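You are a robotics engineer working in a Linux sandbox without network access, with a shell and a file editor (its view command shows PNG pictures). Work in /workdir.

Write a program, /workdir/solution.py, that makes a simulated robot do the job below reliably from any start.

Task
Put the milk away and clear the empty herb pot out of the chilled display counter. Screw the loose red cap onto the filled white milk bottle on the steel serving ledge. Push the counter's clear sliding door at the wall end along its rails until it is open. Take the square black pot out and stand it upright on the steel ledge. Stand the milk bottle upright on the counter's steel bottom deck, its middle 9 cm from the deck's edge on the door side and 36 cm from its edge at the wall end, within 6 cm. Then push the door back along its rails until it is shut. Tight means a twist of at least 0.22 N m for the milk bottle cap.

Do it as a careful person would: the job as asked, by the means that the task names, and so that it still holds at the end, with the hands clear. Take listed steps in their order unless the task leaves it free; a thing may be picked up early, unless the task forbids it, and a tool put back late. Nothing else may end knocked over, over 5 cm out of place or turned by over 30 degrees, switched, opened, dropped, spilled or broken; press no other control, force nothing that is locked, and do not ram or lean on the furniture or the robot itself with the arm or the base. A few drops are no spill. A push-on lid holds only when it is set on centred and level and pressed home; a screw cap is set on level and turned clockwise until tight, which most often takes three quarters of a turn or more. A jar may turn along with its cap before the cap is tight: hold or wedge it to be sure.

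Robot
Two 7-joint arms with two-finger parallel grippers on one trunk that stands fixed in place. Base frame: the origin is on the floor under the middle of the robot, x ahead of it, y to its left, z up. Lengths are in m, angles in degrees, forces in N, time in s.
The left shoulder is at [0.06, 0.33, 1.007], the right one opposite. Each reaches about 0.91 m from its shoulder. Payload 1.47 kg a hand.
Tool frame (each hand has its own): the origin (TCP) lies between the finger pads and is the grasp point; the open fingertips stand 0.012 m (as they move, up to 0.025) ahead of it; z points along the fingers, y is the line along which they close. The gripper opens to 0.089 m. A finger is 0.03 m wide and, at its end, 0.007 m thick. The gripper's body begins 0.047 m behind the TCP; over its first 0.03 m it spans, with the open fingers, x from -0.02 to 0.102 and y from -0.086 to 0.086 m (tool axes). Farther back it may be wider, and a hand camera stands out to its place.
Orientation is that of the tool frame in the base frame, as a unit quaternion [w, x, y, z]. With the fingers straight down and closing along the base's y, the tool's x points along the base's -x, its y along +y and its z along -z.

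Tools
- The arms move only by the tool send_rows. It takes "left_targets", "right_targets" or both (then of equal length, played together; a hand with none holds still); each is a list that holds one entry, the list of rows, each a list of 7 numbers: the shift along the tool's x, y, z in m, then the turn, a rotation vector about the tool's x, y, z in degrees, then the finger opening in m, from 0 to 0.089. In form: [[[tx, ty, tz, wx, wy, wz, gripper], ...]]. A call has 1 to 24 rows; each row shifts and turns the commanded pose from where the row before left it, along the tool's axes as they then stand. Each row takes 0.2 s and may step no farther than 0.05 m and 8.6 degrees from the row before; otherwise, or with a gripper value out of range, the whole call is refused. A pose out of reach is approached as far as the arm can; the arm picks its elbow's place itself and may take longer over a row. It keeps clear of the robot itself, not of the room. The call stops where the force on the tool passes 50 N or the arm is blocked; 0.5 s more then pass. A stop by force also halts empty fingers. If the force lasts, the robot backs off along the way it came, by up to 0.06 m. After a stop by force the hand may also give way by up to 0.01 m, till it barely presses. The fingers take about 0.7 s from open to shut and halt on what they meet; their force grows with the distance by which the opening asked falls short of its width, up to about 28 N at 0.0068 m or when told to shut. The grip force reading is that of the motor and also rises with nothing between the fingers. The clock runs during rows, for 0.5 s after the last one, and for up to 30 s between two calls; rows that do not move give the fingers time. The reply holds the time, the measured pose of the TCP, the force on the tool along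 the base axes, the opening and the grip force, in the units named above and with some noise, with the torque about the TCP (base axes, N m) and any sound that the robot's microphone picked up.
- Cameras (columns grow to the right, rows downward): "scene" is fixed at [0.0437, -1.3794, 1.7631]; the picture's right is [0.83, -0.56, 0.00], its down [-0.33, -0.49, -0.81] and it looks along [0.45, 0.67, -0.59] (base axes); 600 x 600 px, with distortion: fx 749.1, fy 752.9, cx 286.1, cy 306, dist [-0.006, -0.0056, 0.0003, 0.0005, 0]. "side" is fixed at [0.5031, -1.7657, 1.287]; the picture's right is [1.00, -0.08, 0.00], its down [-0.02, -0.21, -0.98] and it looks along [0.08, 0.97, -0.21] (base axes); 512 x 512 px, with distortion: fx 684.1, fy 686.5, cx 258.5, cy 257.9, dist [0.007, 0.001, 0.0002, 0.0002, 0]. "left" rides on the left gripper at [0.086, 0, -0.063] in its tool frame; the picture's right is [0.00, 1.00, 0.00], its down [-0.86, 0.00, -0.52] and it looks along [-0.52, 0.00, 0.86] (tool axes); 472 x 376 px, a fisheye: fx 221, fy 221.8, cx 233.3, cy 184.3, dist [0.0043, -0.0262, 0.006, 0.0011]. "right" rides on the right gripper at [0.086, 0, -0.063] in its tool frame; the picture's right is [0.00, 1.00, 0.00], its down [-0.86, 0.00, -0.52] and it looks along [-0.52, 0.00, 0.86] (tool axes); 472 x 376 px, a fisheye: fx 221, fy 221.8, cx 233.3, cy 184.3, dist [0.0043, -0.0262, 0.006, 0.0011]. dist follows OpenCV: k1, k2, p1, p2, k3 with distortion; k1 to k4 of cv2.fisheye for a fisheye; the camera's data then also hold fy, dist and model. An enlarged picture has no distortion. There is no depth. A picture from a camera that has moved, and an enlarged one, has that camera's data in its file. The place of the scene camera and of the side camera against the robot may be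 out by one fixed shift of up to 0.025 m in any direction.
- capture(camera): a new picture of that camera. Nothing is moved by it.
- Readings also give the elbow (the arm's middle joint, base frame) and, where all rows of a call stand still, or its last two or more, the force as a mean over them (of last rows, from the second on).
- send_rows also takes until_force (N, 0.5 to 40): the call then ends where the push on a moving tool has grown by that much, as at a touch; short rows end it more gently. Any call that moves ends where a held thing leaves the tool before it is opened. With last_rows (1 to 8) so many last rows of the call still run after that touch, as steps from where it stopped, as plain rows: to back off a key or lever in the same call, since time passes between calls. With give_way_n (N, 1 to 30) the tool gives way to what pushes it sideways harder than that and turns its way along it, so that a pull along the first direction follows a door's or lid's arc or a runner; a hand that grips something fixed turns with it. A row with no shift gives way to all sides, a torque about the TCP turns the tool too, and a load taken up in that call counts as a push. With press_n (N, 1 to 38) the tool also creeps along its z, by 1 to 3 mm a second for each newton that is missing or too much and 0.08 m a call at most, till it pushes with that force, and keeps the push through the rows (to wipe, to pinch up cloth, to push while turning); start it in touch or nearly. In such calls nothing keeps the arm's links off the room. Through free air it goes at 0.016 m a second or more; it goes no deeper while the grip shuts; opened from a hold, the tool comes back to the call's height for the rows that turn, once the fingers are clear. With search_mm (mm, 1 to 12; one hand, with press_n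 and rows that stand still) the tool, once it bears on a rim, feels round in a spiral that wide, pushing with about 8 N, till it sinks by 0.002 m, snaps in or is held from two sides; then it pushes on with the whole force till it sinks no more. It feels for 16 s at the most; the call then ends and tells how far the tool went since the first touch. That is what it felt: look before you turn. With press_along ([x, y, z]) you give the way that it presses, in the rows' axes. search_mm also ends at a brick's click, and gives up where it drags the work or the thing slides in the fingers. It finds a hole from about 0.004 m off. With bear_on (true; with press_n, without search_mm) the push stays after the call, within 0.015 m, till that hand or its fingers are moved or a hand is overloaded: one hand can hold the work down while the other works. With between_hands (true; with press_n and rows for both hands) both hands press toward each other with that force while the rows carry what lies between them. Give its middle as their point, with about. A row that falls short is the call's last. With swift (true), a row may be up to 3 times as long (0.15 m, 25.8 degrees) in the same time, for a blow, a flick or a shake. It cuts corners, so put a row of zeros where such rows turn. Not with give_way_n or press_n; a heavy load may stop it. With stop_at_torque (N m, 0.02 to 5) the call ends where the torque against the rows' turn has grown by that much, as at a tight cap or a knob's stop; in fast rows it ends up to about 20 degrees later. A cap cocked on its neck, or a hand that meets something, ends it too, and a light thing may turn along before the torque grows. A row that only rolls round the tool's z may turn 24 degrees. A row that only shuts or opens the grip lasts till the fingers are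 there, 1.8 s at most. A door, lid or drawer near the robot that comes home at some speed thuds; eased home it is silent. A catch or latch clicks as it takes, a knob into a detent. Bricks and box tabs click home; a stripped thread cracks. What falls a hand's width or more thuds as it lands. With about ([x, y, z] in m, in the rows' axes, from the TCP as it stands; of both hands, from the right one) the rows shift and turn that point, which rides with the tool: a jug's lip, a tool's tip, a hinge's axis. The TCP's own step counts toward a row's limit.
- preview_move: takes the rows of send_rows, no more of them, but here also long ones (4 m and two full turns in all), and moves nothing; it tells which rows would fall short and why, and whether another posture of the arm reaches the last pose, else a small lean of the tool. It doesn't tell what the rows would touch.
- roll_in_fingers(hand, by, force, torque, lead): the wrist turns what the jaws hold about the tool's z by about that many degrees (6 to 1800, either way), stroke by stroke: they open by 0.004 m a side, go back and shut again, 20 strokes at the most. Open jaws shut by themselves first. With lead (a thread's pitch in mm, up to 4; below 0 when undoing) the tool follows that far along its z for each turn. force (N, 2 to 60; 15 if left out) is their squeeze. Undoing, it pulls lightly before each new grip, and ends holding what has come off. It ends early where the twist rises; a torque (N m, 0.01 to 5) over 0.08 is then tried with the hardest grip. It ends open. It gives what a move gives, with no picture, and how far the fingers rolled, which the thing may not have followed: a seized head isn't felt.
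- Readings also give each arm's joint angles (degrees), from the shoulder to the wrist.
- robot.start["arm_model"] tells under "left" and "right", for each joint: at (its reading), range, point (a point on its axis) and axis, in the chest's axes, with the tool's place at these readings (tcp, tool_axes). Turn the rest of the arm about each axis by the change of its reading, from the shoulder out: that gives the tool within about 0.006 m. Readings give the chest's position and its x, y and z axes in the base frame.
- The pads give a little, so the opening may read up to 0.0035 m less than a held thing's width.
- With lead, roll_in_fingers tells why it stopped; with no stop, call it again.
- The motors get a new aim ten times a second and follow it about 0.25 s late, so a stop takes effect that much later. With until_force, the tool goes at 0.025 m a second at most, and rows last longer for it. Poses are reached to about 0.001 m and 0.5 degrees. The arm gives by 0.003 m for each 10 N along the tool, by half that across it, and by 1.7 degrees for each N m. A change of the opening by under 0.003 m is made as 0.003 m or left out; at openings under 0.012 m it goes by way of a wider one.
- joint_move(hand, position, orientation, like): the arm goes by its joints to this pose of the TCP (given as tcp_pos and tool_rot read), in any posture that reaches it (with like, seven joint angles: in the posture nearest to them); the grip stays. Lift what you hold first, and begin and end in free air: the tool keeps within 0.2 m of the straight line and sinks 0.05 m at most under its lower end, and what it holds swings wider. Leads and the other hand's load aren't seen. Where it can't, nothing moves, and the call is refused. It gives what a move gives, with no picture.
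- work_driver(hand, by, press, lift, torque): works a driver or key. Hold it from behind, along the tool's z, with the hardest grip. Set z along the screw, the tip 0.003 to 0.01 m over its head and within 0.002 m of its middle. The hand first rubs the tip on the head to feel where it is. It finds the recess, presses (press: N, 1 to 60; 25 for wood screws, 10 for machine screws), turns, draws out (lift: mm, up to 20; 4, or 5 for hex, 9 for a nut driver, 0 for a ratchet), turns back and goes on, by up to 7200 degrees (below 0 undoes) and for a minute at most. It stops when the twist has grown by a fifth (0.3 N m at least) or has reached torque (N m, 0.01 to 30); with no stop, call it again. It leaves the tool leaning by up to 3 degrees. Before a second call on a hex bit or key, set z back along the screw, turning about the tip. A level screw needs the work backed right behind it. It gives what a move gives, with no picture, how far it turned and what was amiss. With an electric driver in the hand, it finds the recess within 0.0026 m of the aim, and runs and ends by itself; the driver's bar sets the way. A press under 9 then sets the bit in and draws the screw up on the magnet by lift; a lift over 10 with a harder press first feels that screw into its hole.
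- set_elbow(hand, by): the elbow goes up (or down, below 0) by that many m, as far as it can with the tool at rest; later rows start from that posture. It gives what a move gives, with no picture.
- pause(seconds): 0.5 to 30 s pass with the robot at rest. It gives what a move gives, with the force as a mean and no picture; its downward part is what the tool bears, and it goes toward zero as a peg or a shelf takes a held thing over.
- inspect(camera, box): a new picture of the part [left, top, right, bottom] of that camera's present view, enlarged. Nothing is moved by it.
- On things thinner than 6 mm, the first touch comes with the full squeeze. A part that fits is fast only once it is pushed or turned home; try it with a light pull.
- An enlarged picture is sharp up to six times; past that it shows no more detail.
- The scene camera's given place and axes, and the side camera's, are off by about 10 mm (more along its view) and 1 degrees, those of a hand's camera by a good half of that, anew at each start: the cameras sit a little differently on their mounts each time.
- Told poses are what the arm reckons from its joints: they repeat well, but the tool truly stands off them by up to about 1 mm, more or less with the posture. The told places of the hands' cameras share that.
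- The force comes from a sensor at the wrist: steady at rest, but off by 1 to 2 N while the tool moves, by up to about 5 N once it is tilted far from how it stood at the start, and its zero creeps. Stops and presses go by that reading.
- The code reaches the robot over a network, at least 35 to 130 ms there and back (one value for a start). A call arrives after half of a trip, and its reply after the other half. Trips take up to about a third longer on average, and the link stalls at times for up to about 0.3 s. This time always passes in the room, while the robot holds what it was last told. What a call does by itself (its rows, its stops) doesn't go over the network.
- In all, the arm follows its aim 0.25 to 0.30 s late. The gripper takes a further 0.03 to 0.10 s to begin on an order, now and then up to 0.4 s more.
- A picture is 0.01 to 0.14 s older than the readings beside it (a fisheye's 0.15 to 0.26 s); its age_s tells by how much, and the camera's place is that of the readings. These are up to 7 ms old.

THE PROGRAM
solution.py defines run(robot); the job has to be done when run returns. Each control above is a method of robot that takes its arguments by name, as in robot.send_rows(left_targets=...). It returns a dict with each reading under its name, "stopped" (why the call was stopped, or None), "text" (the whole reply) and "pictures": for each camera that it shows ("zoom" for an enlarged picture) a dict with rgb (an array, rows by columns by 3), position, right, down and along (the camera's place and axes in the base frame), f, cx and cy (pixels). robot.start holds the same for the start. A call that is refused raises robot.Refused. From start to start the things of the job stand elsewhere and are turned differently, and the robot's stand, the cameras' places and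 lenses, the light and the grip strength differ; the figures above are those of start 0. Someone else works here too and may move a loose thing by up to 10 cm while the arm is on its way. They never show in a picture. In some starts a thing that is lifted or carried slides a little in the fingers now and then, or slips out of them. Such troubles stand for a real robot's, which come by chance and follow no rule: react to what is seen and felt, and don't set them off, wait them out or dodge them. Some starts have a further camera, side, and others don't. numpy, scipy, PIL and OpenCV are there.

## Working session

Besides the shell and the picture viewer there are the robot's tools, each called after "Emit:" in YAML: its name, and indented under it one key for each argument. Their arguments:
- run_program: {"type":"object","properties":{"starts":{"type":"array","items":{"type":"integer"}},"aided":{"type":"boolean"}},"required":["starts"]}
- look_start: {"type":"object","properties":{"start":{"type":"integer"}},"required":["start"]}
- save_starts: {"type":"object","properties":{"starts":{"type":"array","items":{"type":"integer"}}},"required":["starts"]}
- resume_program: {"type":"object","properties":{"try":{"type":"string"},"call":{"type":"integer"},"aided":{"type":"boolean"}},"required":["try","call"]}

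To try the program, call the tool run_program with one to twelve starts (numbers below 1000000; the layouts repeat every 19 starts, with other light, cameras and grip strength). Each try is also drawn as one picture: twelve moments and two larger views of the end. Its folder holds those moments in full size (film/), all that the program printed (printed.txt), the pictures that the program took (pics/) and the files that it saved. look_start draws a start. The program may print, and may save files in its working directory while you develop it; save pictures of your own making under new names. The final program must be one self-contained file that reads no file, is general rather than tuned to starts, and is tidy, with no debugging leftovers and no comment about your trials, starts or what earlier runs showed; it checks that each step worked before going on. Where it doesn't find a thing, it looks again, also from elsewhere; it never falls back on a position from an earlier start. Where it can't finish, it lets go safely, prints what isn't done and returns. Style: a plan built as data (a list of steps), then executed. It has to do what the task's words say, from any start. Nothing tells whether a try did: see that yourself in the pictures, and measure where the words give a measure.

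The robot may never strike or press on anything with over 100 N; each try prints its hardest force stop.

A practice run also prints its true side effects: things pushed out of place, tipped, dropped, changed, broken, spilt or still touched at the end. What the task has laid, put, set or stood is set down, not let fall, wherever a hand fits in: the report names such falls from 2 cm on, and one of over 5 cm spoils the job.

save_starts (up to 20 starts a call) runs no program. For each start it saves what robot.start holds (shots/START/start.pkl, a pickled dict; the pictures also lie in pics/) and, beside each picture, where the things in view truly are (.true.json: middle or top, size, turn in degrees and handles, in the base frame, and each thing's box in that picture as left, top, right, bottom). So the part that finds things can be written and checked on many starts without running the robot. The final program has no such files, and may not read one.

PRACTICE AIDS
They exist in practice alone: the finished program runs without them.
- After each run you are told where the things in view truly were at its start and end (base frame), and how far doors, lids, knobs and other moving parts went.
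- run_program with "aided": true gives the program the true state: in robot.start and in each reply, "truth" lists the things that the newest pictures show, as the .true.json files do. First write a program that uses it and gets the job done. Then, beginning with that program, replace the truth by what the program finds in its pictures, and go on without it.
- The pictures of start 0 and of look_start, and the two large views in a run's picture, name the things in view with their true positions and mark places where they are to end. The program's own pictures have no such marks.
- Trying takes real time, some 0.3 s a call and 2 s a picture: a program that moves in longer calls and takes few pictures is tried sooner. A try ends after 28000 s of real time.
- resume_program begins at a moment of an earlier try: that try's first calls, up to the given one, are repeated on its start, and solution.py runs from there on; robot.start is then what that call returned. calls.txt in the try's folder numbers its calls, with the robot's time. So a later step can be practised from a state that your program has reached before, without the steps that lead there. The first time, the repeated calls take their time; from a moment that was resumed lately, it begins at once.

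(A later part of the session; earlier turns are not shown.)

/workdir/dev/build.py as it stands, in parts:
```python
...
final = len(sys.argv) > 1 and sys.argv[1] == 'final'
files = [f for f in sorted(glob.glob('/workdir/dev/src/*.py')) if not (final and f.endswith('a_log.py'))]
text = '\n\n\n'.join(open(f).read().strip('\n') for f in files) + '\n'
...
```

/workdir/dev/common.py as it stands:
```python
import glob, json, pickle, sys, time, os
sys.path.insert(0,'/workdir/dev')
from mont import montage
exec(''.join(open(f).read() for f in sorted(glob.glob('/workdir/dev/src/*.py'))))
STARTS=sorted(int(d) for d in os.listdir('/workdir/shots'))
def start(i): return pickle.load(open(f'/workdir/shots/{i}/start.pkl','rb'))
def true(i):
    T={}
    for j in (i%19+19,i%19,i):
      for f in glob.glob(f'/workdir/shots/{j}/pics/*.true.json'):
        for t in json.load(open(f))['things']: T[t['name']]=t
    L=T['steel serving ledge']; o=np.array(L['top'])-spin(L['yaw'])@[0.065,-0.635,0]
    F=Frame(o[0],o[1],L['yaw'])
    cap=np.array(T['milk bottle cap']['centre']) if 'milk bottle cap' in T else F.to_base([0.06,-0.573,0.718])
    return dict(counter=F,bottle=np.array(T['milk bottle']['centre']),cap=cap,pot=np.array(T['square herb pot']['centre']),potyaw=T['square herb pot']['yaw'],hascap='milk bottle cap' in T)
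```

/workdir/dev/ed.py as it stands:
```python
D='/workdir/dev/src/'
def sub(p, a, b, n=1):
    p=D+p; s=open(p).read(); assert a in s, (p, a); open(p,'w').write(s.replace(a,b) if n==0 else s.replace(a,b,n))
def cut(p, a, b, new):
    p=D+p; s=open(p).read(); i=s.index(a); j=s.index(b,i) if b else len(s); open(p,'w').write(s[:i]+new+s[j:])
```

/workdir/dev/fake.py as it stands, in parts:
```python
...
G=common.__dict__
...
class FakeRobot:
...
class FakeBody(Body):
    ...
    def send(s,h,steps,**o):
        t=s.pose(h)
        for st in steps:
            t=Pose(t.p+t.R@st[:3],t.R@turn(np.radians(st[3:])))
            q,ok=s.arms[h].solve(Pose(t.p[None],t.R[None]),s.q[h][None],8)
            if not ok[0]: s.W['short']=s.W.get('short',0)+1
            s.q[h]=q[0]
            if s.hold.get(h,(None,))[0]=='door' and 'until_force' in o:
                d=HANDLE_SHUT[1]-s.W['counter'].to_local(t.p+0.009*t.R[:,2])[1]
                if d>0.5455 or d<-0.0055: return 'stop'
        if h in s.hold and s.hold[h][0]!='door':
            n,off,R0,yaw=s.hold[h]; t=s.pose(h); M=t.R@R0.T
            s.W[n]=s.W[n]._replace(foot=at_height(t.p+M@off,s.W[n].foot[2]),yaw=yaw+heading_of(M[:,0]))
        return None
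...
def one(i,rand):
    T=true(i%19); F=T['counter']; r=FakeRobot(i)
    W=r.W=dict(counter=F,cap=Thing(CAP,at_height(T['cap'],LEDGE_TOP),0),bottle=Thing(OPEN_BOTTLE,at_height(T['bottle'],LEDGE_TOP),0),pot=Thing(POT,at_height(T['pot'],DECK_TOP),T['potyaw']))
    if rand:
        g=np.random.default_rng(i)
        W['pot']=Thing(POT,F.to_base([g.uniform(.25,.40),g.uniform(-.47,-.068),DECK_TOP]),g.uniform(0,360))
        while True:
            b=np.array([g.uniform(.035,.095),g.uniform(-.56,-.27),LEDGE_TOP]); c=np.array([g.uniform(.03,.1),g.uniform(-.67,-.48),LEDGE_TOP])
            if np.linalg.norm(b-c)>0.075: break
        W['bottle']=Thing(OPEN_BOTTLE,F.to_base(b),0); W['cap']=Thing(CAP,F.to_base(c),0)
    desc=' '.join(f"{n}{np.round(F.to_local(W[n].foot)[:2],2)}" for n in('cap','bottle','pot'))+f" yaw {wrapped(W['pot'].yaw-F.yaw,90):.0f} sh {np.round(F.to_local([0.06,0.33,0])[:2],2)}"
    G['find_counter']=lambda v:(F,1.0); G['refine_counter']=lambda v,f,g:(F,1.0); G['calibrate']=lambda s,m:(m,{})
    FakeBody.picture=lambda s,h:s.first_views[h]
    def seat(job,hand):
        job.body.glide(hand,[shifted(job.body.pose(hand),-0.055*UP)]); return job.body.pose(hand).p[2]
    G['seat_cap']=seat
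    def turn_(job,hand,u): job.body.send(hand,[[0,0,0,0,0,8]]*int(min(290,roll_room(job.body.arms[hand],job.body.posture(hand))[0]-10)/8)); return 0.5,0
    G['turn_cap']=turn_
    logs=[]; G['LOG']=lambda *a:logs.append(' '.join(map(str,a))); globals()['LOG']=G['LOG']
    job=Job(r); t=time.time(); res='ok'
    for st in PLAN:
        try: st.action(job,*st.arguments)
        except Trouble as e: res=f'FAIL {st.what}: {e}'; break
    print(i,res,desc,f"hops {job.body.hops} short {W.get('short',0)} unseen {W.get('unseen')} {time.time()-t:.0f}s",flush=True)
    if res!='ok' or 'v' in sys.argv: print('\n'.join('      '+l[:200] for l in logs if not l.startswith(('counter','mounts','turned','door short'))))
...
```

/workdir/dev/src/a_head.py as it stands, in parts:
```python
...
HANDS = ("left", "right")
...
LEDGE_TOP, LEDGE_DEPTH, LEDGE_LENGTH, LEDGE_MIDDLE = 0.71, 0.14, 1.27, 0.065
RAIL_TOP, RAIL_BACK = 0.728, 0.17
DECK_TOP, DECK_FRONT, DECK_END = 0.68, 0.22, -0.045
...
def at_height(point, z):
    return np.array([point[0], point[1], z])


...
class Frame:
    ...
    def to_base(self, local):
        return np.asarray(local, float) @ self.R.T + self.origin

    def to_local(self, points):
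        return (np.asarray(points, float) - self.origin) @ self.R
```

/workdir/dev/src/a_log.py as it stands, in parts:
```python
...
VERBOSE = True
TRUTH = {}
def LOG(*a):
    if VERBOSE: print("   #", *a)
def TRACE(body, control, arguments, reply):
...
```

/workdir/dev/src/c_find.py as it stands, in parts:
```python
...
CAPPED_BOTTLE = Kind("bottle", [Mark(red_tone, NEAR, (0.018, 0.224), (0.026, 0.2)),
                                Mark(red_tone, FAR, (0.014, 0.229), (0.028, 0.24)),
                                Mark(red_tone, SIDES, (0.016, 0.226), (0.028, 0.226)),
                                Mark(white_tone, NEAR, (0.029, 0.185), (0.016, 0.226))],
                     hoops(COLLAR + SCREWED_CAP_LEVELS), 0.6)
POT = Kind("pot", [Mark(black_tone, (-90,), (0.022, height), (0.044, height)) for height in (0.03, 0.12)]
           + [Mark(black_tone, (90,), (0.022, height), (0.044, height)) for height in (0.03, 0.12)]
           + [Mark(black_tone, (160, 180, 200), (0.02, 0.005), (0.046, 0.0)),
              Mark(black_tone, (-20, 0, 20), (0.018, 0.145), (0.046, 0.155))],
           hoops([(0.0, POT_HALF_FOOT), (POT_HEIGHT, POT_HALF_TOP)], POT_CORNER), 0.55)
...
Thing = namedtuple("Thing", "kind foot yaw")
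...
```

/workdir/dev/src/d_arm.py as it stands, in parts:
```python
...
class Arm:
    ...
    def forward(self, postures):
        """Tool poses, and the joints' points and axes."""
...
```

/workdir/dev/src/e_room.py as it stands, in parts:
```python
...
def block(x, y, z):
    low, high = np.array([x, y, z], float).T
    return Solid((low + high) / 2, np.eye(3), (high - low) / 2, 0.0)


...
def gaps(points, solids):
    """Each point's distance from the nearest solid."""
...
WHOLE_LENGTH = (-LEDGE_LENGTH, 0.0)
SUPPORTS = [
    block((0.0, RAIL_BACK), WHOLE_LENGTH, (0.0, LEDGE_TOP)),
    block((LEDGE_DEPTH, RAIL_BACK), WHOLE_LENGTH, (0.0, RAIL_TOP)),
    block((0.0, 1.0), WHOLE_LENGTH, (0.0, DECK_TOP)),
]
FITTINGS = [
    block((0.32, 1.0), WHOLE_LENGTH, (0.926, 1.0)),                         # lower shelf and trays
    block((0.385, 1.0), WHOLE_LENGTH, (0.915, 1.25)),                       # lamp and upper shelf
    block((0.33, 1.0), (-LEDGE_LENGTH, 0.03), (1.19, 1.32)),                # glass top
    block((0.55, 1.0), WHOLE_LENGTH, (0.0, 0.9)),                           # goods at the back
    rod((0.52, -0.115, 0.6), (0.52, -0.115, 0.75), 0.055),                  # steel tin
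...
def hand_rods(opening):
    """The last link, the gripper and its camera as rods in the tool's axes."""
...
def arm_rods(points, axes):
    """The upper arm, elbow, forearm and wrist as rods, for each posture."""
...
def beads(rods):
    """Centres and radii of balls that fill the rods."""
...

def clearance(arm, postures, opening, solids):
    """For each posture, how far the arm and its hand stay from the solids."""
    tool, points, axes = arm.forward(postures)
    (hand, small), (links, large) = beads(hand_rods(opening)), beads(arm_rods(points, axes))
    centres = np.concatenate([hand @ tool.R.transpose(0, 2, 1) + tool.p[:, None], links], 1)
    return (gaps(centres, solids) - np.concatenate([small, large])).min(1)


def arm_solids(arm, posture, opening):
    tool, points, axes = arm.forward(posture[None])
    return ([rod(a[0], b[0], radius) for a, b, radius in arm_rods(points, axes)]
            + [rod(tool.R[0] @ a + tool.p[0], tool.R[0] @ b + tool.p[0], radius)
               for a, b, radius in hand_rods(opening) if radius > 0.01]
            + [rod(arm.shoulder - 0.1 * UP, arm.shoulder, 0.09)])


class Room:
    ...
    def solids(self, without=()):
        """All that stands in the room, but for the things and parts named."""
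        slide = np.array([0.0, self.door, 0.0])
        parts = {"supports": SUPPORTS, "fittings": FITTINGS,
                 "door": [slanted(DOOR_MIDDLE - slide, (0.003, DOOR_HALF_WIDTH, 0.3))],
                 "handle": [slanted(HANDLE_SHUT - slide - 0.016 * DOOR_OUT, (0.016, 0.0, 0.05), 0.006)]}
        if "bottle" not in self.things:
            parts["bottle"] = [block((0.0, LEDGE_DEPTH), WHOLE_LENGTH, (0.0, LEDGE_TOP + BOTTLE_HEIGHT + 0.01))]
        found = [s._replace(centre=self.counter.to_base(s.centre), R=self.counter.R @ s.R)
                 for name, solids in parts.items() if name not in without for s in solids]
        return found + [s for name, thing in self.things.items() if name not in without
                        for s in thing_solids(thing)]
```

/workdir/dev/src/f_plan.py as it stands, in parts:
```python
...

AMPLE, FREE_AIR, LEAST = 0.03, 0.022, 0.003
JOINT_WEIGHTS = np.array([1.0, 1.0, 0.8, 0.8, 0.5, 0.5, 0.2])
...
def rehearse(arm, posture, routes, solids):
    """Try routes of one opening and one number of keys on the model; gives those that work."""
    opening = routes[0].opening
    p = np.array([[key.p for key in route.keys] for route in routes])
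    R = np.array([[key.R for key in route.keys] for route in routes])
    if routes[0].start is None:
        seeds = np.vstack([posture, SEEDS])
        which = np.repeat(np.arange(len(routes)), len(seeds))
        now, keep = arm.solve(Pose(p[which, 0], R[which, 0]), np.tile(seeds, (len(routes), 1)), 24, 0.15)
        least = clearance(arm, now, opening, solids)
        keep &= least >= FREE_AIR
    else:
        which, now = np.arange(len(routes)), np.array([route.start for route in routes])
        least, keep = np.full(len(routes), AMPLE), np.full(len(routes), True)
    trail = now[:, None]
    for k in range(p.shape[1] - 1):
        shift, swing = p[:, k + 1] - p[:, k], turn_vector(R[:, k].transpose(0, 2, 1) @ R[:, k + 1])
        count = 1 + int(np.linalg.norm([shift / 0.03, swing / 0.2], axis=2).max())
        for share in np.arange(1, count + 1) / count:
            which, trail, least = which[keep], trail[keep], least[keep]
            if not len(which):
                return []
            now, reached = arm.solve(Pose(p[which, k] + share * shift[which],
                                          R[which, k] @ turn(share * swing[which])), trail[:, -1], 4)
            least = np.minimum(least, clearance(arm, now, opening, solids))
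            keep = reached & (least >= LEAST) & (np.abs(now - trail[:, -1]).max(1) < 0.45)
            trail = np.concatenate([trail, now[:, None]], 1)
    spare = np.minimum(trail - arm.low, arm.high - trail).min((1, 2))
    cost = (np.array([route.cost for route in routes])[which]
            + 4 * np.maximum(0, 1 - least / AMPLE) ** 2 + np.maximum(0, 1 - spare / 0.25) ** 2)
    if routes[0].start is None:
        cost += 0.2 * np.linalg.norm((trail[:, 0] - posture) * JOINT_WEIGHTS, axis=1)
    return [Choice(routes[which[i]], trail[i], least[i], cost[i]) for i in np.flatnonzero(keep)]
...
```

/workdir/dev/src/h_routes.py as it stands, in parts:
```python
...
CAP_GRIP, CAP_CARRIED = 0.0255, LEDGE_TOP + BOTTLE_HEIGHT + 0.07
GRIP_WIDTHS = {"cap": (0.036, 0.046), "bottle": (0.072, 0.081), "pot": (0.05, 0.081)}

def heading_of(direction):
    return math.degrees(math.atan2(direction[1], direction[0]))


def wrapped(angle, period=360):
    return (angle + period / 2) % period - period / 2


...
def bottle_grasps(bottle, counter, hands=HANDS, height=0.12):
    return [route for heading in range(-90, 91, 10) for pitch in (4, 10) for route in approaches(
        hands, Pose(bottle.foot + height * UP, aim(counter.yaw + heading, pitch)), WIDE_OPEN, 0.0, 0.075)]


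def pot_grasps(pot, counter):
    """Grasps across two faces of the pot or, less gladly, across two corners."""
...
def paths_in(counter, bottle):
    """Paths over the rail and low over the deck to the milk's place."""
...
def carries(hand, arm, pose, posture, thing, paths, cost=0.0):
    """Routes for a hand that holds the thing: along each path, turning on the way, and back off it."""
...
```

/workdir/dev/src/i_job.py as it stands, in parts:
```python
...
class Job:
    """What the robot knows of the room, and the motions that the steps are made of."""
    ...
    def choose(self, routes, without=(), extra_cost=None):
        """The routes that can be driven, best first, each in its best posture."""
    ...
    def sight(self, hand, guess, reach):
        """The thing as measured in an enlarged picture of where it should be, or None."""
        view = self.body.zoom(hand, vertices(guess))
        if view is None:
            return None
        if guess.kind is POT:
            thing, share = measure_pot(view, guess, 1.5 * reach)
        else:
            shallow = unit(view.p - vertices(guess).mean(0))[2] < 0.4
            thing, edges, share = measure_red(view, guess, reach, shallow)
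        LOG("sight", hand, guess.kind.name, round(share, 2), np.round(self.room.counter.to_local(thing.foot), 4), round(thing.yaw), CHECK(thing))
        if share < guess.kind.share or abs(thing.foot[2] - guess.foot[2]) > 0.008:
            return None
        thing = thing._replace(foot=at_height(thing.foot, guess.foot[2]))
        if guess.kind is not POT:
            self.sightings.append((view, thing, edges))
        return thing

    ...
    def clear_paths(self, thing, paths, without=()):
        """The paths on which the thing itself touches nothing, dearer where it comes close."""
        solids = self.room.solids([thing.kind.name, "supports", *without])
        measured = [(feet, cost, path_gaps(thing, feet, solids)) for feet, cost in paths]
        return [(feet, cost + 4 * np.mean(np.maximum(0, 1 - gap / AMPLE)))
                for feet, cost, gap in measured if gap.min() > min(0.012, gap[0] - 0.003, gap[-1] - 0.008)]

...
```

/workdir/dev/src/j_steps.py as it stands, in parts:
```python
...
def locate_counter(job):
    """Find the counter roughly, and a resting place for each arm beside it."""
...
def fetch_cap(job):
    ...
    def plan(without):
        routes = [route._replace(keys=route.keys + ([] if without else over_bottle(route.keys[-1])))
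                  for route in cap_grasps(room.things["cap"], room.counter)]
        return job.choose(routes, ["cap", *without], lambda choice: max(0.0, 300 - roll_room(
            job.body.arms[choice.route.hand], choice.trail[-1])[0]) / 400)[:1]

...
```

```bash
cd /workdir/dev; cat > /tmp/e.py <<'EOF'
import sys; sys.path.insert(0,'/workdir/dev')
from ed import *
cut('e_room.py','SUPPORTS = [','FITTINGS = [','''LEDGE = block((0.0, RAIL_BACK), WHOLE_LENGTH, (0.0, LEDGE_TOP))
RAIL = block((LEDGE_DEPTH, RAIL_BACK), WHOLE_LENGTH, (0.0, RAIL_TOP))
DECK = block((0.0, 1.0), WHOLE_LENGTH, (0.0, DECK_TOP))
''')
sub('e_room.py','''parts = {"supports": SUPPORTS, "fittings": FITTINGS,''','''parts = {"ledge": [LEDGE], "rail": [RAIL], "deck": [DECK], "fittings": FITTINGS,''')
cut('e_room.py','def clearance(','def arm_solids(','''def clearance(arm, postures, opening, solids, guided=False):
    """For each posture, how far the arm and its hand stay from the solids.

    In a guided move the hand, and most of all its fingers, keep their line better than
    the arm's links do, so their distances count for more.
    """
    tool, points, axes = arm.forward(postures)
    (hand, small), (links, large) = beads(hand_rods(opening)), beads(arm_rods(points, axes))
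    centres = np.concatenate([hand @ tool.R.transpose(0, 2, 1) + tool.p[:, None], links], 1)
    radii = np.concatenate([small, large])
    worth = np.select([radii < 0.01, radii < 0.05], [3.0, 1.6], 1.0) if guided else 1.0
    return ((gaps(centres, solids) - radii) * worth).min(1)


''')
sub('f_plan.py','AMPLE, FREE_AIR, LEAST = 0.03, 0.022, 0.003','AMPLE, FREE_AIR, LEAST = 0.035, 0.022, 0.008')
sub('f_plan.py','''        least = clearance(arm, now, opening, solids)
        keep &= least >= FREE_AIR
''','''        least = clearance(arm, now, opening, solids)
        keep &= least >= FREE_AIR
''')
sub('f_plan.py','least = np.minimum(least, clearance(arm, now, opening, solids))','least = np.minimum(least, clearance(arm, now, opening, solids, guided=True))')
sub('i_job.py','[thing.kind.name, "supports", *without]','[thing.kind.name, "ledge", "rail", "deck", *without]')
sub('j_steps.py','["cap", *without], lambda','["cap", "ledge", *without], lambda')
sub('h_routes.py','"pot": (0.05, 0.081)','"pot": (0.05, 0.085)')
sub('i_job.py','''        LOG("sight",''','''        LOG(*KEEP(view, guess, thing, share))
        LOG("sight",''')
s=open(D+'a_log.py').read()
s=s.replace("    if VERBOSE: print","    if VERBOSE and a: print")
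s+='''
def KEEP(view, guess, thing, share):
    import pickle
    t = TRUTH.get({"cap": "milk bottle cap", "bottle": "milk bottle", "pot": "square herb pot"}[thing.kind.name])
    if t is not None:
        d = dict(view.__dict__); d["rgb"] = cv2.imencode(".png", d["rgb"])[1]; d["told"] = tuple(d["told"])
        kind = [k for k in ("CAP", "OPEN_BOTTLE", "CAPPED_BOTTLE", "POT") if globals()[k] is thing.kind][0]
        with open("sights.pkl", "ab") as f: pickle.dump(dict(view=d, kind=kind, guess=(guess.foot, guess.yaw), found=(thing.foot, thing.yaw), share=share, true=t), f)
    return ()
'''
open(D+'a_log.py','w').write(s)
EOF
python /tmp/e.py
cat > why.py <<'EOF'
"""python why.py layout [nobottle]: best pot picks with what limits them"""
import sys; a=sys.argv[1:]; sys.argv=['x','0','0']
exec(open('fake.py').read())
i=int(a[0]); T=true(i); F=T['counter']; r=FakeRobot(i)
r.W=dict(counter=F); G['find_counter']=lambda v:(F,1.0); G['LOG']=lambda *a:0
job=Job(r); locate_counter(job); room=job.room; room.door=0.54
room.things=dict(bottle=Thing(CAPPED_BOTTLE,at_height(T['bottle'],LEDGE_TOP),0),pot=Thing(POT,at_height(T['pot'],DECK_TOP),T['potyaw']))
for h in HANDS: job.body.q[h]=job.rests[h].copy()
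names=['ledge','rail','deck','shelf1','shelf2','top','goods','tin','post','pane','door2','handle2','table','tablestuff','wall','door','handle']
def limit(c,without):
    h=c.route.hand; arm=job.body.arms[h]; S=job.solids(h,without,True)
    tool,points,axes=arm.forward(c.trail); (hand,small),(links,large)=beads(hand_rods(c.route.opening)),beads(arm_rods(points,axes))
    C=np.concatenate([hand@tool.R.transpose(0,2,1)+tool.p[:,None],links],1); radii=np.concatenate([small,large]); w=np.select([radii<0.01,radii<0.05],[3.0,1.6],1.0)
    g=np.array([(gaps(C,[s])-radii) for s in S]); k=np.unravel_index((g*w).argmin(),g.shape)
    return f"{names[k[0]] if k[0]<len(names) else k[0]} r{radii[k[2]]} step{k[1]}/{len(c.trail)} gap {g[k]*1000:.0f}"
print('pot',F.to_local(room.things['pot'].foot).round(3),wrapped(T['potyaw']-F.yaw,90),'bottle',F.to_local(room.things['bottle'].foot).round(3))
without=['pot']+(['bottle'] if len(a)>1 else [])
ch=job.choose(pot_grasps(room.things['pot'],F),without)
for hand in HANDS:
  for c in [c for c in ch if c.route.hand==hand][:6]:
    R=c.route.keys[-1].R
    print(hand,'hd',round(wrapped(heading_of(R[:,2])-F.yaw)),'dip',round(math.degrees(math.asin(-R[2,2]))),'base',round(c.route.cost,2),'cost',round(c.cost,2),limit(c,without),np.degrees(c.trail[-1]).round().astype(int).tolist())
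EOF
for i in 0 7 8 13 16; do python why.py $i; echo "  without the bottle:"; python why.py $i nb | sed -n '2,3p;8,9p'; done
```

```text
pot [ 0.359 -0.28   0.68 ] -33.0 bottle [ 0.068 -0.366  0.71 ]
left hd -40 dip 2 base 0.4 cost 1.16 rail r0.048 step7/10 gap 21 [31, 77, -29, 61, 161, 54, -140]
left hd -40 dip 4 base 0.42 cost 1.93 shelf1 r0.022 step9/10 gap 12 [33, 76, -32, 63, 160, 53, -136]
  without the bottle:
left hd -40 dip 2 base 0.4 cost 1.16 rail r0.048 step7/10 gap 21 [31, 77, -29, 61, 161, 54, -140]
left hd 12 dip 4 base 1.24 cost 1.84 rail r0.021 step6/10 gap 18 [39, 79, -25, 51, -104, 40, 143]
right hd 42 dip 2 base 0.77 cost 1.84 rail r0.048 step7/10 gap 21 [32, 88, -29, 39, 164, 40, -139]
right hd 12 dip 4 base 1.24 cost 2.44 rail r0.021 step6/10 gap 18 [26, 82, 3, 40, -151, 32, 152]
pot [ 0.263 -0.068  0.68 ] -32.0 bottle [ 0.083 -0.426  0.71 ]
left hd 58 dip 35 base 0.35 cost 0.85 post r0.0055 step9/10 gap 21 [39, 74, -39, 51, -21, 57, 98]
left hd 58 dip 22 base 0.42 cost 0.93 18 r0.048 step5/10 gap 28 [41, 80, -41, 48, -33, 61, 108]
left hd 58 dip 35 base 0.55 cost 1.06 shelf1 r0.016 step4/10 gap 39 [40, 75, -41, 51, -19, 56, 97]
left hd 50 dip 22 base 0.6 cost 1.06 post r0.0055 step9/10 gap 12 [44, 72, -39, 63, -43, 48, 113]
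left hd 50 dip 35 base 0.72 cost 1.17 post r0.0055 step9/10 gap 16 [42, 68, -38, 64, -27, 44, 98]
left hd 50 dip 22 base 0.8 cost 1.25 post r0.0055 step9/10 gap 12 [45, 73, -41, 63, -41, 48, 112]
  without the bottle:
left hd 58 dip 22 base 0.22 cost 0.74 post r0.0055 step9/10 gap 18 [41, 79, -39, 47, -35, 61, 108]
left hd 58 dip 35 base 0.35 cost 0.85 post r0.0055 step9/10 gap 21 [39, 74, -39, 51, -21, 57, 98]
pot [ 0.379 -0.302  0.68 ] 39.0 bottle [ 0.085 -0.421  0.71 ]
left hd -44 dip 2 base 0.4 cost 1.17 shelf1 r0.022 step9/10 gap 19 [27, 87, -30, 42, 157, 48, -134]
left hd -36 dip 2 base 0.77 cost 2.27 shelf1 r0.022 step9/10 gap 20 [31, 84, -30, 46, 167, 42, -141]
left hd -6 dip 4 base 1.24 cost 3.02 shelf1 r0.022 step9/10 gap 13 [24, 79, -1, 45, -147, 34, 154]
left hd 2 dip 4 base 1.44 cost 3.57 17 r0.06 step6/10 gap 16 [32, 83, -20, 40, -119, 32, 148]
left hd -6 dip 2 base 1.22 cost 4.05 rail r0.021 step6/10 gap 8 [23, 81, 1, 44, -150, 37, 155]
left hd 2 dip 2 base 1.42 cost 4.42 17 r0.06 step6/10 gap 11 [32, 86, -18, 37, -122, 35, 149]
  without the bottle:
left hd -44 dip 2 base 0.4 cost 1.17 shelf1 r0.022 step9/10 gap 19 [27, 87, -30, 42, 157, 48, -134]
left hd -36 dip 2 base 0.77 cost 2.27 shelf1 r0.022 step9/10 gap 20 [31, 84, -30, 46, 167, 42, -141]
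pot [ 0.416 -0.334  0.68 ] -3.0 bottle [ 0.059 -0.484  0.71 ]
left hd -10 dip 2 base 0.4 cost 1.32 18 r0.065 step9/10 gap 27 [33, 72, -54, 108, -144, 47, -147]
left hd -3 dip 2 base 0.02 cost 2.08 17 r0.06 step4/10 gap 16 [34, 72, -54, 105, -132, 40, -156]
left hd -40 dip 2 base 1.22 cost 2.93 shelf1 r0.022 step7/10 gap 17 [5, 57, -36, 113, 168, 79, -147]
  without the bottle:
left hd -3 dip 2 base 0.02 cost 0.97 shelf1 r0.022 step9/10 gap 19 [34, 72, -54, 105, -132, 40, -156]
left hd -10 dip 2 base 0.4 cost 1.19 shelf1 r0.022 step9/10 gap 19 [33, 72, -54, 108, -144, 47, -147]
pot [ 0.353 -0.076  0.68 ] -39.0 bottle [ 0.066 -0.363  0.71 ]
  without the bottle:
left hd 43 dip 2 base 0.4 cost 1.07 post r0.016 step9/10 gap 18 [38, 84, -40, 54, -68, 51, 133]
left hd 43 dip 4 base 0.42 cost 1.46 shelf1 r0.022 step9/10 gap 14 [39, 81, -41, 57, -67, 48, 132]
```

```bash
cd /workdir/dev; grep -n "guided" src/*.py | head; (OMP_NUM_THREADS=1 python fake.py 0,7,8 0 v > /tmp/f1.txt 2>&1 &  OMP_NUM_THREADS=1 python fake.py 13,16 0 v > /tmp/f2.txt 2>&1; wait); cat /tmp/f1.txt /tmp/f2.txt | cut -c1-190
```

```text
src/e_room.py:104:def clearance(arm, postures, opening, solids, guided=False):
src/e_room.py:107:    In a guided move the hand, and most of all its fingers, keep their line better than
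src/e_room.py:114:    worth = np.select([radii < 0.01, radii < 0.05], [3.0, 1.6], 1.0) if guided else 1.0
src/f_plan.py:39:            least = np.minimum(least, clearance(arm, now, opening, solids, guided=True))
0 ok cap[ 0.06 -0.57] bottle[ 0.07 -0.37] pot[ 0.36 -0.28] yaw -33 sh [-0.43  0.01] hops 53 short 0 unseen ['bottle'] 22s
      NOT SEEN bottle left 0.0
      pick cap right heading 140 dip 90 clearance 0.072 cost 0.13 [[47.0, 10.0, -39.0, 115.0, 7.0, 57.0, -136.0], [56.0, 22.0, -33.0, 84.0, 12.0, 77.0, -118.0]]
      pick bottle left heading -70 dip 10 clearance 0.057 cost 0.4 [[55.0, 27.0, -54.0, 142.0, 116.0, 91.0, -152.0], [56.0, 47.0, -35.0, 120.0, 140.0, 82.0, -149.0]]
      door right 0.54 clearance 0.026 cost 1.61
      make room 5.047275016067648 4.00373365693337
      pick bottle right heading 90 dip 4 clearance 0.053 cost 0.31 [[7.0, 39.0, -26.0, 109.0, 85.0, 107.0, -149.0], [19.0, 45.0, -16.0, 110.0, 100.0, 93.0, -152.0]]
      carry bottle to [ 0.065 -0.1    0.71 ] clearance 0.035 cost 0.53 [28.0, 38.0, -10.0, 108.0, 107.0, 81.0, -145.0]
      pick pot left heading 12 dip 4 clearance 0.029 cost 1.84 [[63.0, 50.0, -29.0, 97.0, -107.0, 51.0, 155.0], [39.0, 79.0, -25.0, 51.0, -104.0, 40.0, 143.0]]
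      carry pot to [ 0.065 -0.64   0.71 ] clearance 0.029 cost 2.16 [82.0, 47.0, -15.0, 81.0, -94.0, 61.0, 129.0]
      pick bottle right heading 20 dip 10 clearance 0.122 cost 0.41 [[61.0, 21.0, 10.0, 126.0, -121.0, 63.0, 150.0], [53.0, 49.0, 4.0, 94.0, -133.0, 53.0, 150.0]]
      carry bottle to [ 0.31  -0.405  0.68 ] clearance 0.035 cost 1.25 [44.0, 44.0, 1.0, 94.0, -98.0, 71.0, 138.0]
      door right 0.0 clearance 0.023 cost 1.62
7 FAIL stand the milk on the deck: there is no way to get at the bottle cap[ 0.06 -0.57] bottle[ 0.08 -0.43] pot[ 0.26 -0.07] yaw -32 sh [-0.48  0.06] hops 47 short 13 unseen ['bottle'] 13s
      NOT SEEN bottle left 0.0
      pick cap right heading -180 dip 90 clearance 0.054 cost 0.15 [[121.0, -56.0, -92.0, 100.0, -57.0, 83.0, -141.0], [149.0, -51.0, -97.0, 76.0, -51.0, 94.0, -135.0]]
      pick bottle left heading 0 dip 10 clearance 0.063 cost 0.43 [[72.0, 36.0, -3.0, 110.0, -101.0, 68.0, 146.0], [59.0, 58.0, -8.0, 83.0, -110.0, 55.0, 146.0]]
      door left 0.27 clearance 0.052 cost 3.33
      door right 0.54 clearance 0.024 cost 0.87
      pick pot left heading 58 dip 35 clearance 0.063 cost 0.85 [[52.0, 61.0, -40.0, 51.0, -22.0, 74.0, 94.0], [39.0, 74.0, -39.0, 51.0, -21.0, 57.0, 98.0]]
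      carry pot to [ 0.065 -0.1    0.71 ] clearance 0.035 cost 0.75 [87.0, 32.0, -49.0, 97.0, -32.0, 74.0, 112.0]
8 ok cap[ 0.06 -0.57] bottle[ 0.08 -0.42] pot[ 0.38 -0.3 ] yaw 39 sh [-0.43  0.01] hops 46 short 0 unseen ['bottle'] 12s
      NOT SEEN bottle left 0.33
      pick cap right heading 140 dip 90 clearance 0.068 cost 0.1 [[58.0, 12.0, -51.0, 115.0, 11.0, 58.0, -139.0], [62.0, 23.0, -47.0, 87.0, 17.0, 77.0, -127.0]]
      pick bottle left heading -80 dip 10 clearance 0.052 cost 0.42 [[46.0, 35.0, -44.0, 125.0, 112.0, 93.0, -147.0], [51.0, 53.0, -30.0, 105.0, 131.0, 80.0, -145.0]]
      door right 0.54 clearance 0.013 cost 2.93
      pick pot left heading -6 dip 4 clearance 0.021 cost 3.02 [[33.0, 40.0, -2.0, 107.0, -149.0, 56.0, 165.0], [24.0, 79.0, -1.0, 45.0, -147.0, 34.0, 154.0]]
      carry pot to [ 0.065 -0.1    0.71 ] clearance 0.013 cost 2.72 [51.0, 18.0, 13.0, 142.0, -84.0, 92.0, 159.0]
      pick bottle left heading 0 dip 10 clearance 0.113 cost 0.07 [[56.0, 22.0, 18.0, 126.0, -103.0, 78.0, 146.0], [46.0, 43.0, 9.0, 106.0, -120.0, 67.0, 149.0]]
      carry bottle to [ 0.31  -0.405  0.68 ] clearance 0.035 cost 0.55 [41.0, 41.0, 6.0, 99.0, -122.0, 58.0, 144.0]
      door right 0.0 clearance 0.023 cost 1.72
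13 FAIL stand the milk on the deck: there is no way to get at the bottle cap[ 0.06 -0.57] bottle[ 0.06 -0.48] pot[ 0.42 -0.33] yaw -3 sh [-0.21 -0.08] hops 55 short 0 unseen ['bottle', 'bott
      NOT SEEN bottle left 0.17
      NOT SEEN bottle right 0.34
      make room [] 0.27743635884195483
      pick bottle right heading -20 dip 10 clearance 0.097 cost 0.23 [[58.0, 20.0, 13.0, 129.0, -127.0, 62.0, 152.0], [51.0, 48.0, 8.0, 95.0, -139.0, 53.0, 151.0]]
      carry bottle to [ 0.065 -0.38   0.71 ] clearance 0.032 cost 0.48 [65.0, 29.0, 17.0, 116.0, -117.0, 68.0, 143.0]
      pick cap left heading 120 dip 90 clearance 0.059 cost 0.28 [[-107.0, -51.0, 99.0, 95.0, 52.0, 79.0, 149.0], [-81.0, -42.0, 64.0, 121.0, 38.0, 83.0, 135.0]]
      pick bottle right heading 50 dip 10 clearance 0.057 cost 0.43 [[56.0, 39.0, -28.0, 111.0, 116.0, 79.0, -142.0], [61.0, 62.0, -20.0, 80.0, 129.0, 66.0, -138.0]]
      door left 0.54 clearance 0.024 cost 1.49
      make room None 7.474638095897586
      pick bottle right heading 50 dip 10 clearance 0.113 cost 0.42 [[57.0, 34.0, -29.0, 112.0, 114.0, 78.0, -139.0], [62.0, 57.0, -21.0, 83.0, 128.0, 65.0, -136.0]]
      carry bottle to [ 0.065 -0.7    0.71 ] clearance 0.035 cost 0.65 [22.0, 64.0, -36.0, 65.0, 108.0, 103.0, -122.0]
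      pick pot left heading -40 dip 2 clearance 0.028 cost 2.93 [[10.0, 40.0, -50.0, 146.0, 155.0, 96.0, -151.0], [5.0, 57.0, -36.0, 113.0, 168.0, 79.0, -147.0]]
      carry pot to [ 0.065 -0.64   0.71 ] clearance 0.01 cost 7.58 [23.0, 43.0, -47.0, 125.0, 112.0, 111.0, -150.0]
16 ok cap[ 0.06 -0.57] bottle[ 0.07 -0.36] pot[ 0.35 -0.08] yaw -39 sh [-0.43  0.01] hops 46 short 0 unseen ['bottle'] 19s
      NOT SEEN bottle left 0.32
      pick cap right heading 140 dip 90 clearance 0.072 cost 0.13 [[50.0, 11.0, -43.0, 115.0, 9.0, 57.0, -137.0], [59.0, 23.0, -37.0, 84.0, 14.0, 77.0, -118.0]]
      pick bottle left heading -70 dip 10 clearance 0.057 cost 0.4 [[55.0, 27.0, -54.0, 143.0, 115.0, 91.0, -152.0], [56.0, 47.0, -35.0, 121.0, 140.0, 82.0, -149.0]]
      door right 0.54 clearance 0.025 cost 1.69
      make room None 3.4733610790093765
      pick bottle right heading 90 dip 10 clearance 0.059 cost 0.32 [[15.0, 35.0, -33.0, 112.0, 84.0, 104.0, -146.0], [27.0, 42.0, -22.0, 111.0, 100.0, 90.0, -149.0]]
      carry bottle to [ 0.065 -0.5    0.71 ] clearance 0.035 cost 0.57 [10.0, 30.0, -38.0, 107.0, 79.0, 112.0, -140.0]
      pick pot left heading 43 dip 4 clearance 0.022 cost 1.46 [[62.0, 63.0, -40.0, 84.0, -67.0, 57.0, 135.0], [39.0, 81.0, -41.0, 57.0, -67.0, 48.0, 132.0]]
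      carry pot to [ 0.065 -0.1    0.71 ] clearance 0.015 cost 1.56 [101.0, 33.0, -41.0, 128.0, -62.0, 77.0, 148.0]
      pick bottle left heading 0 dip 10 clearance 0.033 cost 0.09 [[103.0, 35.0, -30.0, 111.0, -83.0, 61.0, 141.0], [84.0, 56.0, -33.0, 91.0, -90.0, 46.0, 146.0]]
      carry bottle to [ 0.31  -0.405  0.68 ] clearance 0.033 cost 0.67 [79.0, 51.0, -43.0, 96.0, -104.0, 33.0, 155.0]
      door left 0.0 clearance 0.027 cost 1.7
```

```bash
cd /workdir/dev; python - <<'EOF'
import re
s=open('fake.py').read()
s=s.replace("if not ok[0]: s.W['short']=s.W.get('short',0)+1","if not ok[0]: s.W['short']=s.W.get('short',0)+1; LOG('short',h,np.degrees(q[0]).round(),s.W['counter'].to_local(t.p).round(3))")
s=s.replace("    print(i,res,desc,","    desc+=' end '+' '.join(f\"{n}{np.round(F.to_local(W[n].foot)[:2],2)}\" for n in('bottle','pot'))\n    print(i,res,desc,")
open('fake.py','w').write(s)
EOF
OMP_NUM_THREADS=1 python fake.py 7, 0 v | cut -c1-200
```

```text
7 FAIL stand the milk on the deck: there is no way to get at the bottle cap[ 0.06 -0.57] bottle[ 0.08 -0.43] pot[ 0.26 -0.07] yaw -32 sh [-0.48  0.06] end bottle[ 0.08 -0.43] pot[ 0.06 -0.1 ] hops 47 
      NOT SEEN bottle left 0.0
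      pick cap right heading -180 dip 90 clearance 0.054 cost 0.15 [[121.0, -56.0, -92.0, 100.0, -57.0, 83.0, -141.0], [149.0, -51.0, -97.0, 76.0, -51.0, 94.0, -135.0]]
      pick bottle left heading 0 dip 10 clearance 0.063 cost 0.43 [[72.0, 36.0, -3.0, 110.0, -101.0, 68.0, 146.0], [59.0, 58.0, -8.0, 83.0, -110.0, 55.0, 146.0]]
      short right [ 160.  -32. -130.   86.  -25.   73.   69.] [ 0.083 -0.426  0.955]
      short right [ 160.  -32. -131.   86.  -25.   73.   77.] [ 0.083 -0.426  0.955]
      short right [ 160.  -32. -131.   86.  -25.   73.   85.] [ 0.083 -0.426  0.955]
      short right [ 160.  -32. -131.   86.  -25.   73.   93.] [ 0.083 -0.426  0.955]
      short right [ 160.  -32. -131.   86.  -25.   73.  101.] [ 0.083 -0.426  0.955]
      short right [ 160.  -32. -131.   86.  -25.   73.  109.] [ 0.083 -0.426  0.955]
      short right [ 160.  -32. -131.   86.  -25.   73.  117.] [ 0.083 -0.426  0.955]
      short right [ 160.  -32. -131.   86.  -25.   73.  125.] [ 0.083 -0.426  0.955]
      short right [ 160.  -32. -131.   86.  -25.   73.  133.] [ 0.083 -0.426  0.955]
      short right [ 160.  -32. -131.   86.  -25.   73.  141.] [ 0.083 -0.426  0.955]
      short right [ 160.  -32. -129.   83.  -25.   77.  140.] [ 0.083 -0.427  0.983]
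      short right [ 160.  -32. -128.   80.  -25.   80.  140.] [ 0.083 -0.426  1.002]
      short right [ 160.  -32. -127.   79.  -25.   81.  140.] [ 0.083 -0.426  1.01 ]
      door left 0.27 clearance 0.052 cost 3.33
      door right 0.54 clearance 0.024 cost 0.87
      pick pot left heading 58 dip 35 clearance 0.063 cost 0.85 [[52.0, 61.0, -40.0, 51.0, -22.0, 74.0, 94.0], [39.0, 74.0, -39.0, 51.0, -21.0, 57.0, 98.0]]
      carry pot to [ 0.065 -0.1    0.71 ] clearance 0.035 cost 0.75 [87.0, 32.0, -49.0, 97.0, -32.0, 74.0, 112.0]
```

```bash
cd /workdir/dev; cat > why2.py <<'EOF'
import sys; a=sys.argv[1:]; sys.argv=['x','0','0']
exec(open('why.py').read().split("print('pot'")[0].replace("import sys; a=sys.argv[1:]; sys.argv=['x','0','0']",""))
room.things['pot']=Thing(POT,F.to_base([0.065,float(a[1]),LEDGE_TOP]),0)
b=room.things['bottle']
ch=job.choose(bottle_grasps(b,F),['bottle'])
paths=job.clear_paths(b,paths_in(F,b)); print(len(paths),[round(c,2) for f,c in paths])
for c in ch[:40]:
    R=c.route.keys[-1].R; h=c.route.hand
    cc=job.choose(carries(h,job.body.arms[h],c.route.keys[-1],c.trail[-1],b,paths,c.cost),['bottle'])
    print(h,'hd',round(wrapped(heading_of(R[:,2])-F.yaw)),'dip',round(math.degrees(math.asin(-R[2,2]))),'cost',round(c.cost,2),np.degrees(c.trail[-1]).round().astype(int).tolist(),len(cc),cc and (round(cc[0].cost,2),limit(cc[0],['bottle'])))
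EOF
OMP_NUM_THREADS=1 python why2.py 7 -0.1
```

```text
4 [np.float64(0.76), np.float64(0.64), np.float64(0.55), np.float64(0.58)]
right hd 70 dip 10 cost 0.28 [116, -81, -108, 119, 30, 18, -126] 0 []
right hd 80 dip 10 cost 0.3 [121, -78, -112, 110, 25, 34, -120] 0 []
right hd 70 dip 4 cost 0.32 [120, -75, -114, 115, 53, 30, -144] 0 []
right hd 80 dip 4 cost 0.32 [120, -82, -112, 109, 27, 38, -125] 0 []
right hd 90 dip 10 cost 0.33 [125, -79, -114, 100, 18, 49, -116] 0 []
right hd 90 dip 4 cost 0.35 [126, -82, -115, 98, 21, 52, -120] 0 []
right hd 50 dip 10 cost 0.38 [45, 41, -44, 129, 139, 84, -148] 0 []
right hd 60 dip 10 cost 0.39 [34, 41, -38, 123, 125, 87, -148] 0 []
right hd -40 dip 10 cost 0.39 [59, 43, -23, 110, -84, 64, 150] 6 (np.float64(1.01), 'rail r0.021 step16/30 gap 30')
left hd -10 dip 10 cost 0.41 [53, 50, -3, 92, -126, 51, 151] 0 []
right hd -30 dip 10 cost 0.41 [53, 37, -18, 117, -101, 62, 156] 16 (np.float64(1.0), 'rail r0.021 step15/29 gap 30')
right hd -40 dip 4 cost 0.41 [61, 47, -24, 109, -86, 69, 153] 6 (np.float64(1.24), 'rail r0.021 step23/30 gap 17')
left hd 0 dip 10 cost 0.42 [59, 54, -8, 86, -109, 54, 144] 0 []
right hd -50 dip 10 cost 0.42 [63, 50, -28, 101, -69, 67, 142] 6 (np.float64(1.11), 'rail r0.021 step16/30 gap 30')
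right hd 60 dip 4 cost 0.43 [26, 42, -31, 122, 126, 92, -153] 0 []
right hd 50 dip 4 cost 0.43 [38, 42, -38, 129, 141, 90, -152] 0 []
left hd 0 dip 4 cost 0.43 [59, 56, -7, 85, -113, 62, 148] 0 []
left hd 10 dip 10 cost 0.44 [63, 59, -12, 77, -93, 59, 136] 0 []
right hd -50 dip 4 cost 0.44 [65, 54, -29, 99, -70, 71, 145] 6 (np.float64(1.34), 'rail r0.021 step23/30 gap 17')
left hd 10 dip 4 cost 0.46 [64, 62, -12, 76, -97, 65, 140] 0 []
right hd -60 dip 10 cost 0.47 [65, 57, -33, 91, -54, 72, 135] 6 (np.float64(1.22), 'rail r0.021 step16/31 gap 30')
left hd -10 dip 4 cost 0.47 [52, 52, -1, 92, -130, 60, 154] 0 []
left hd 20 dip 10 cost 0.48 [66, 67, -16, 64, -77, 66, 128] 0 []
right hd 70 dip 10 cost 0.49 [118, -77, -110, 118, 40, 21, -132] 0 []
right hd -60 dip 4 cost 0.49 [66, 61, -33, 89, -55, 76, 137] 6 (np.float64(1.49), 'rail r0.021 step24/31 gap 17')
left hd -30 dip 10 cost 0.49 [51, 65, -6, 92, 21, -56, -3] 0 []
left hd -60 dip 10 cost 0.5 [68, 56, -40, 99, 157, 60, -137] 0 []
right hd 80 dip 10 cost 0.5 [122, -74, -114, 110, 31, 36, -124] 0 []
right hd 70 dip 4 cost 0.5 [117, -82, -110, 117, 41, 24, -137] 0 []
left hd -20 dip 10 cost 0.51 [64, 70, -17, 85, 44, -50, -6] 0 []
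right hd 80 dip 4 cost 0.51 [122, -79, -114, 108, 33, 39, -128] 0 []
left hd -40 dip 10 cost 0.51 [35, 65, 8, 94, 0, -58, -8] 0 []
right hd -10 dip 10 cost 0.52 [62, 60, -27, 122, 53, -60, 13] 0 []
left hd -50 dip 10 cost 0.52 [20, 67, 22, 94, -20, -54, -12] 0 []
right hd 90 dip 10 cost 0.53 [127, -76, -116, 100, 21, 50, -118] 0 []
right hd 90 dip 4 cost 0.53 [127, -80, -116, 98, 24, 53, -121] 0 []
right hd -20 dip 10 cost 0.53 [60, 61, -21, 111, 72, -59, -3] 0 []
right hd 50 dip 10 cost 0.54 [48, 43, -47, 130, 140, 86, -146] 0 []
left hd -70 dip 10 cost 0.55 [58, 55, -34, 95, 143, 66, -137] 0 []
left hd -30 dip 4 cost 0.56 [75, 80, -43, 91, 29, -53, 30] 0 []
```

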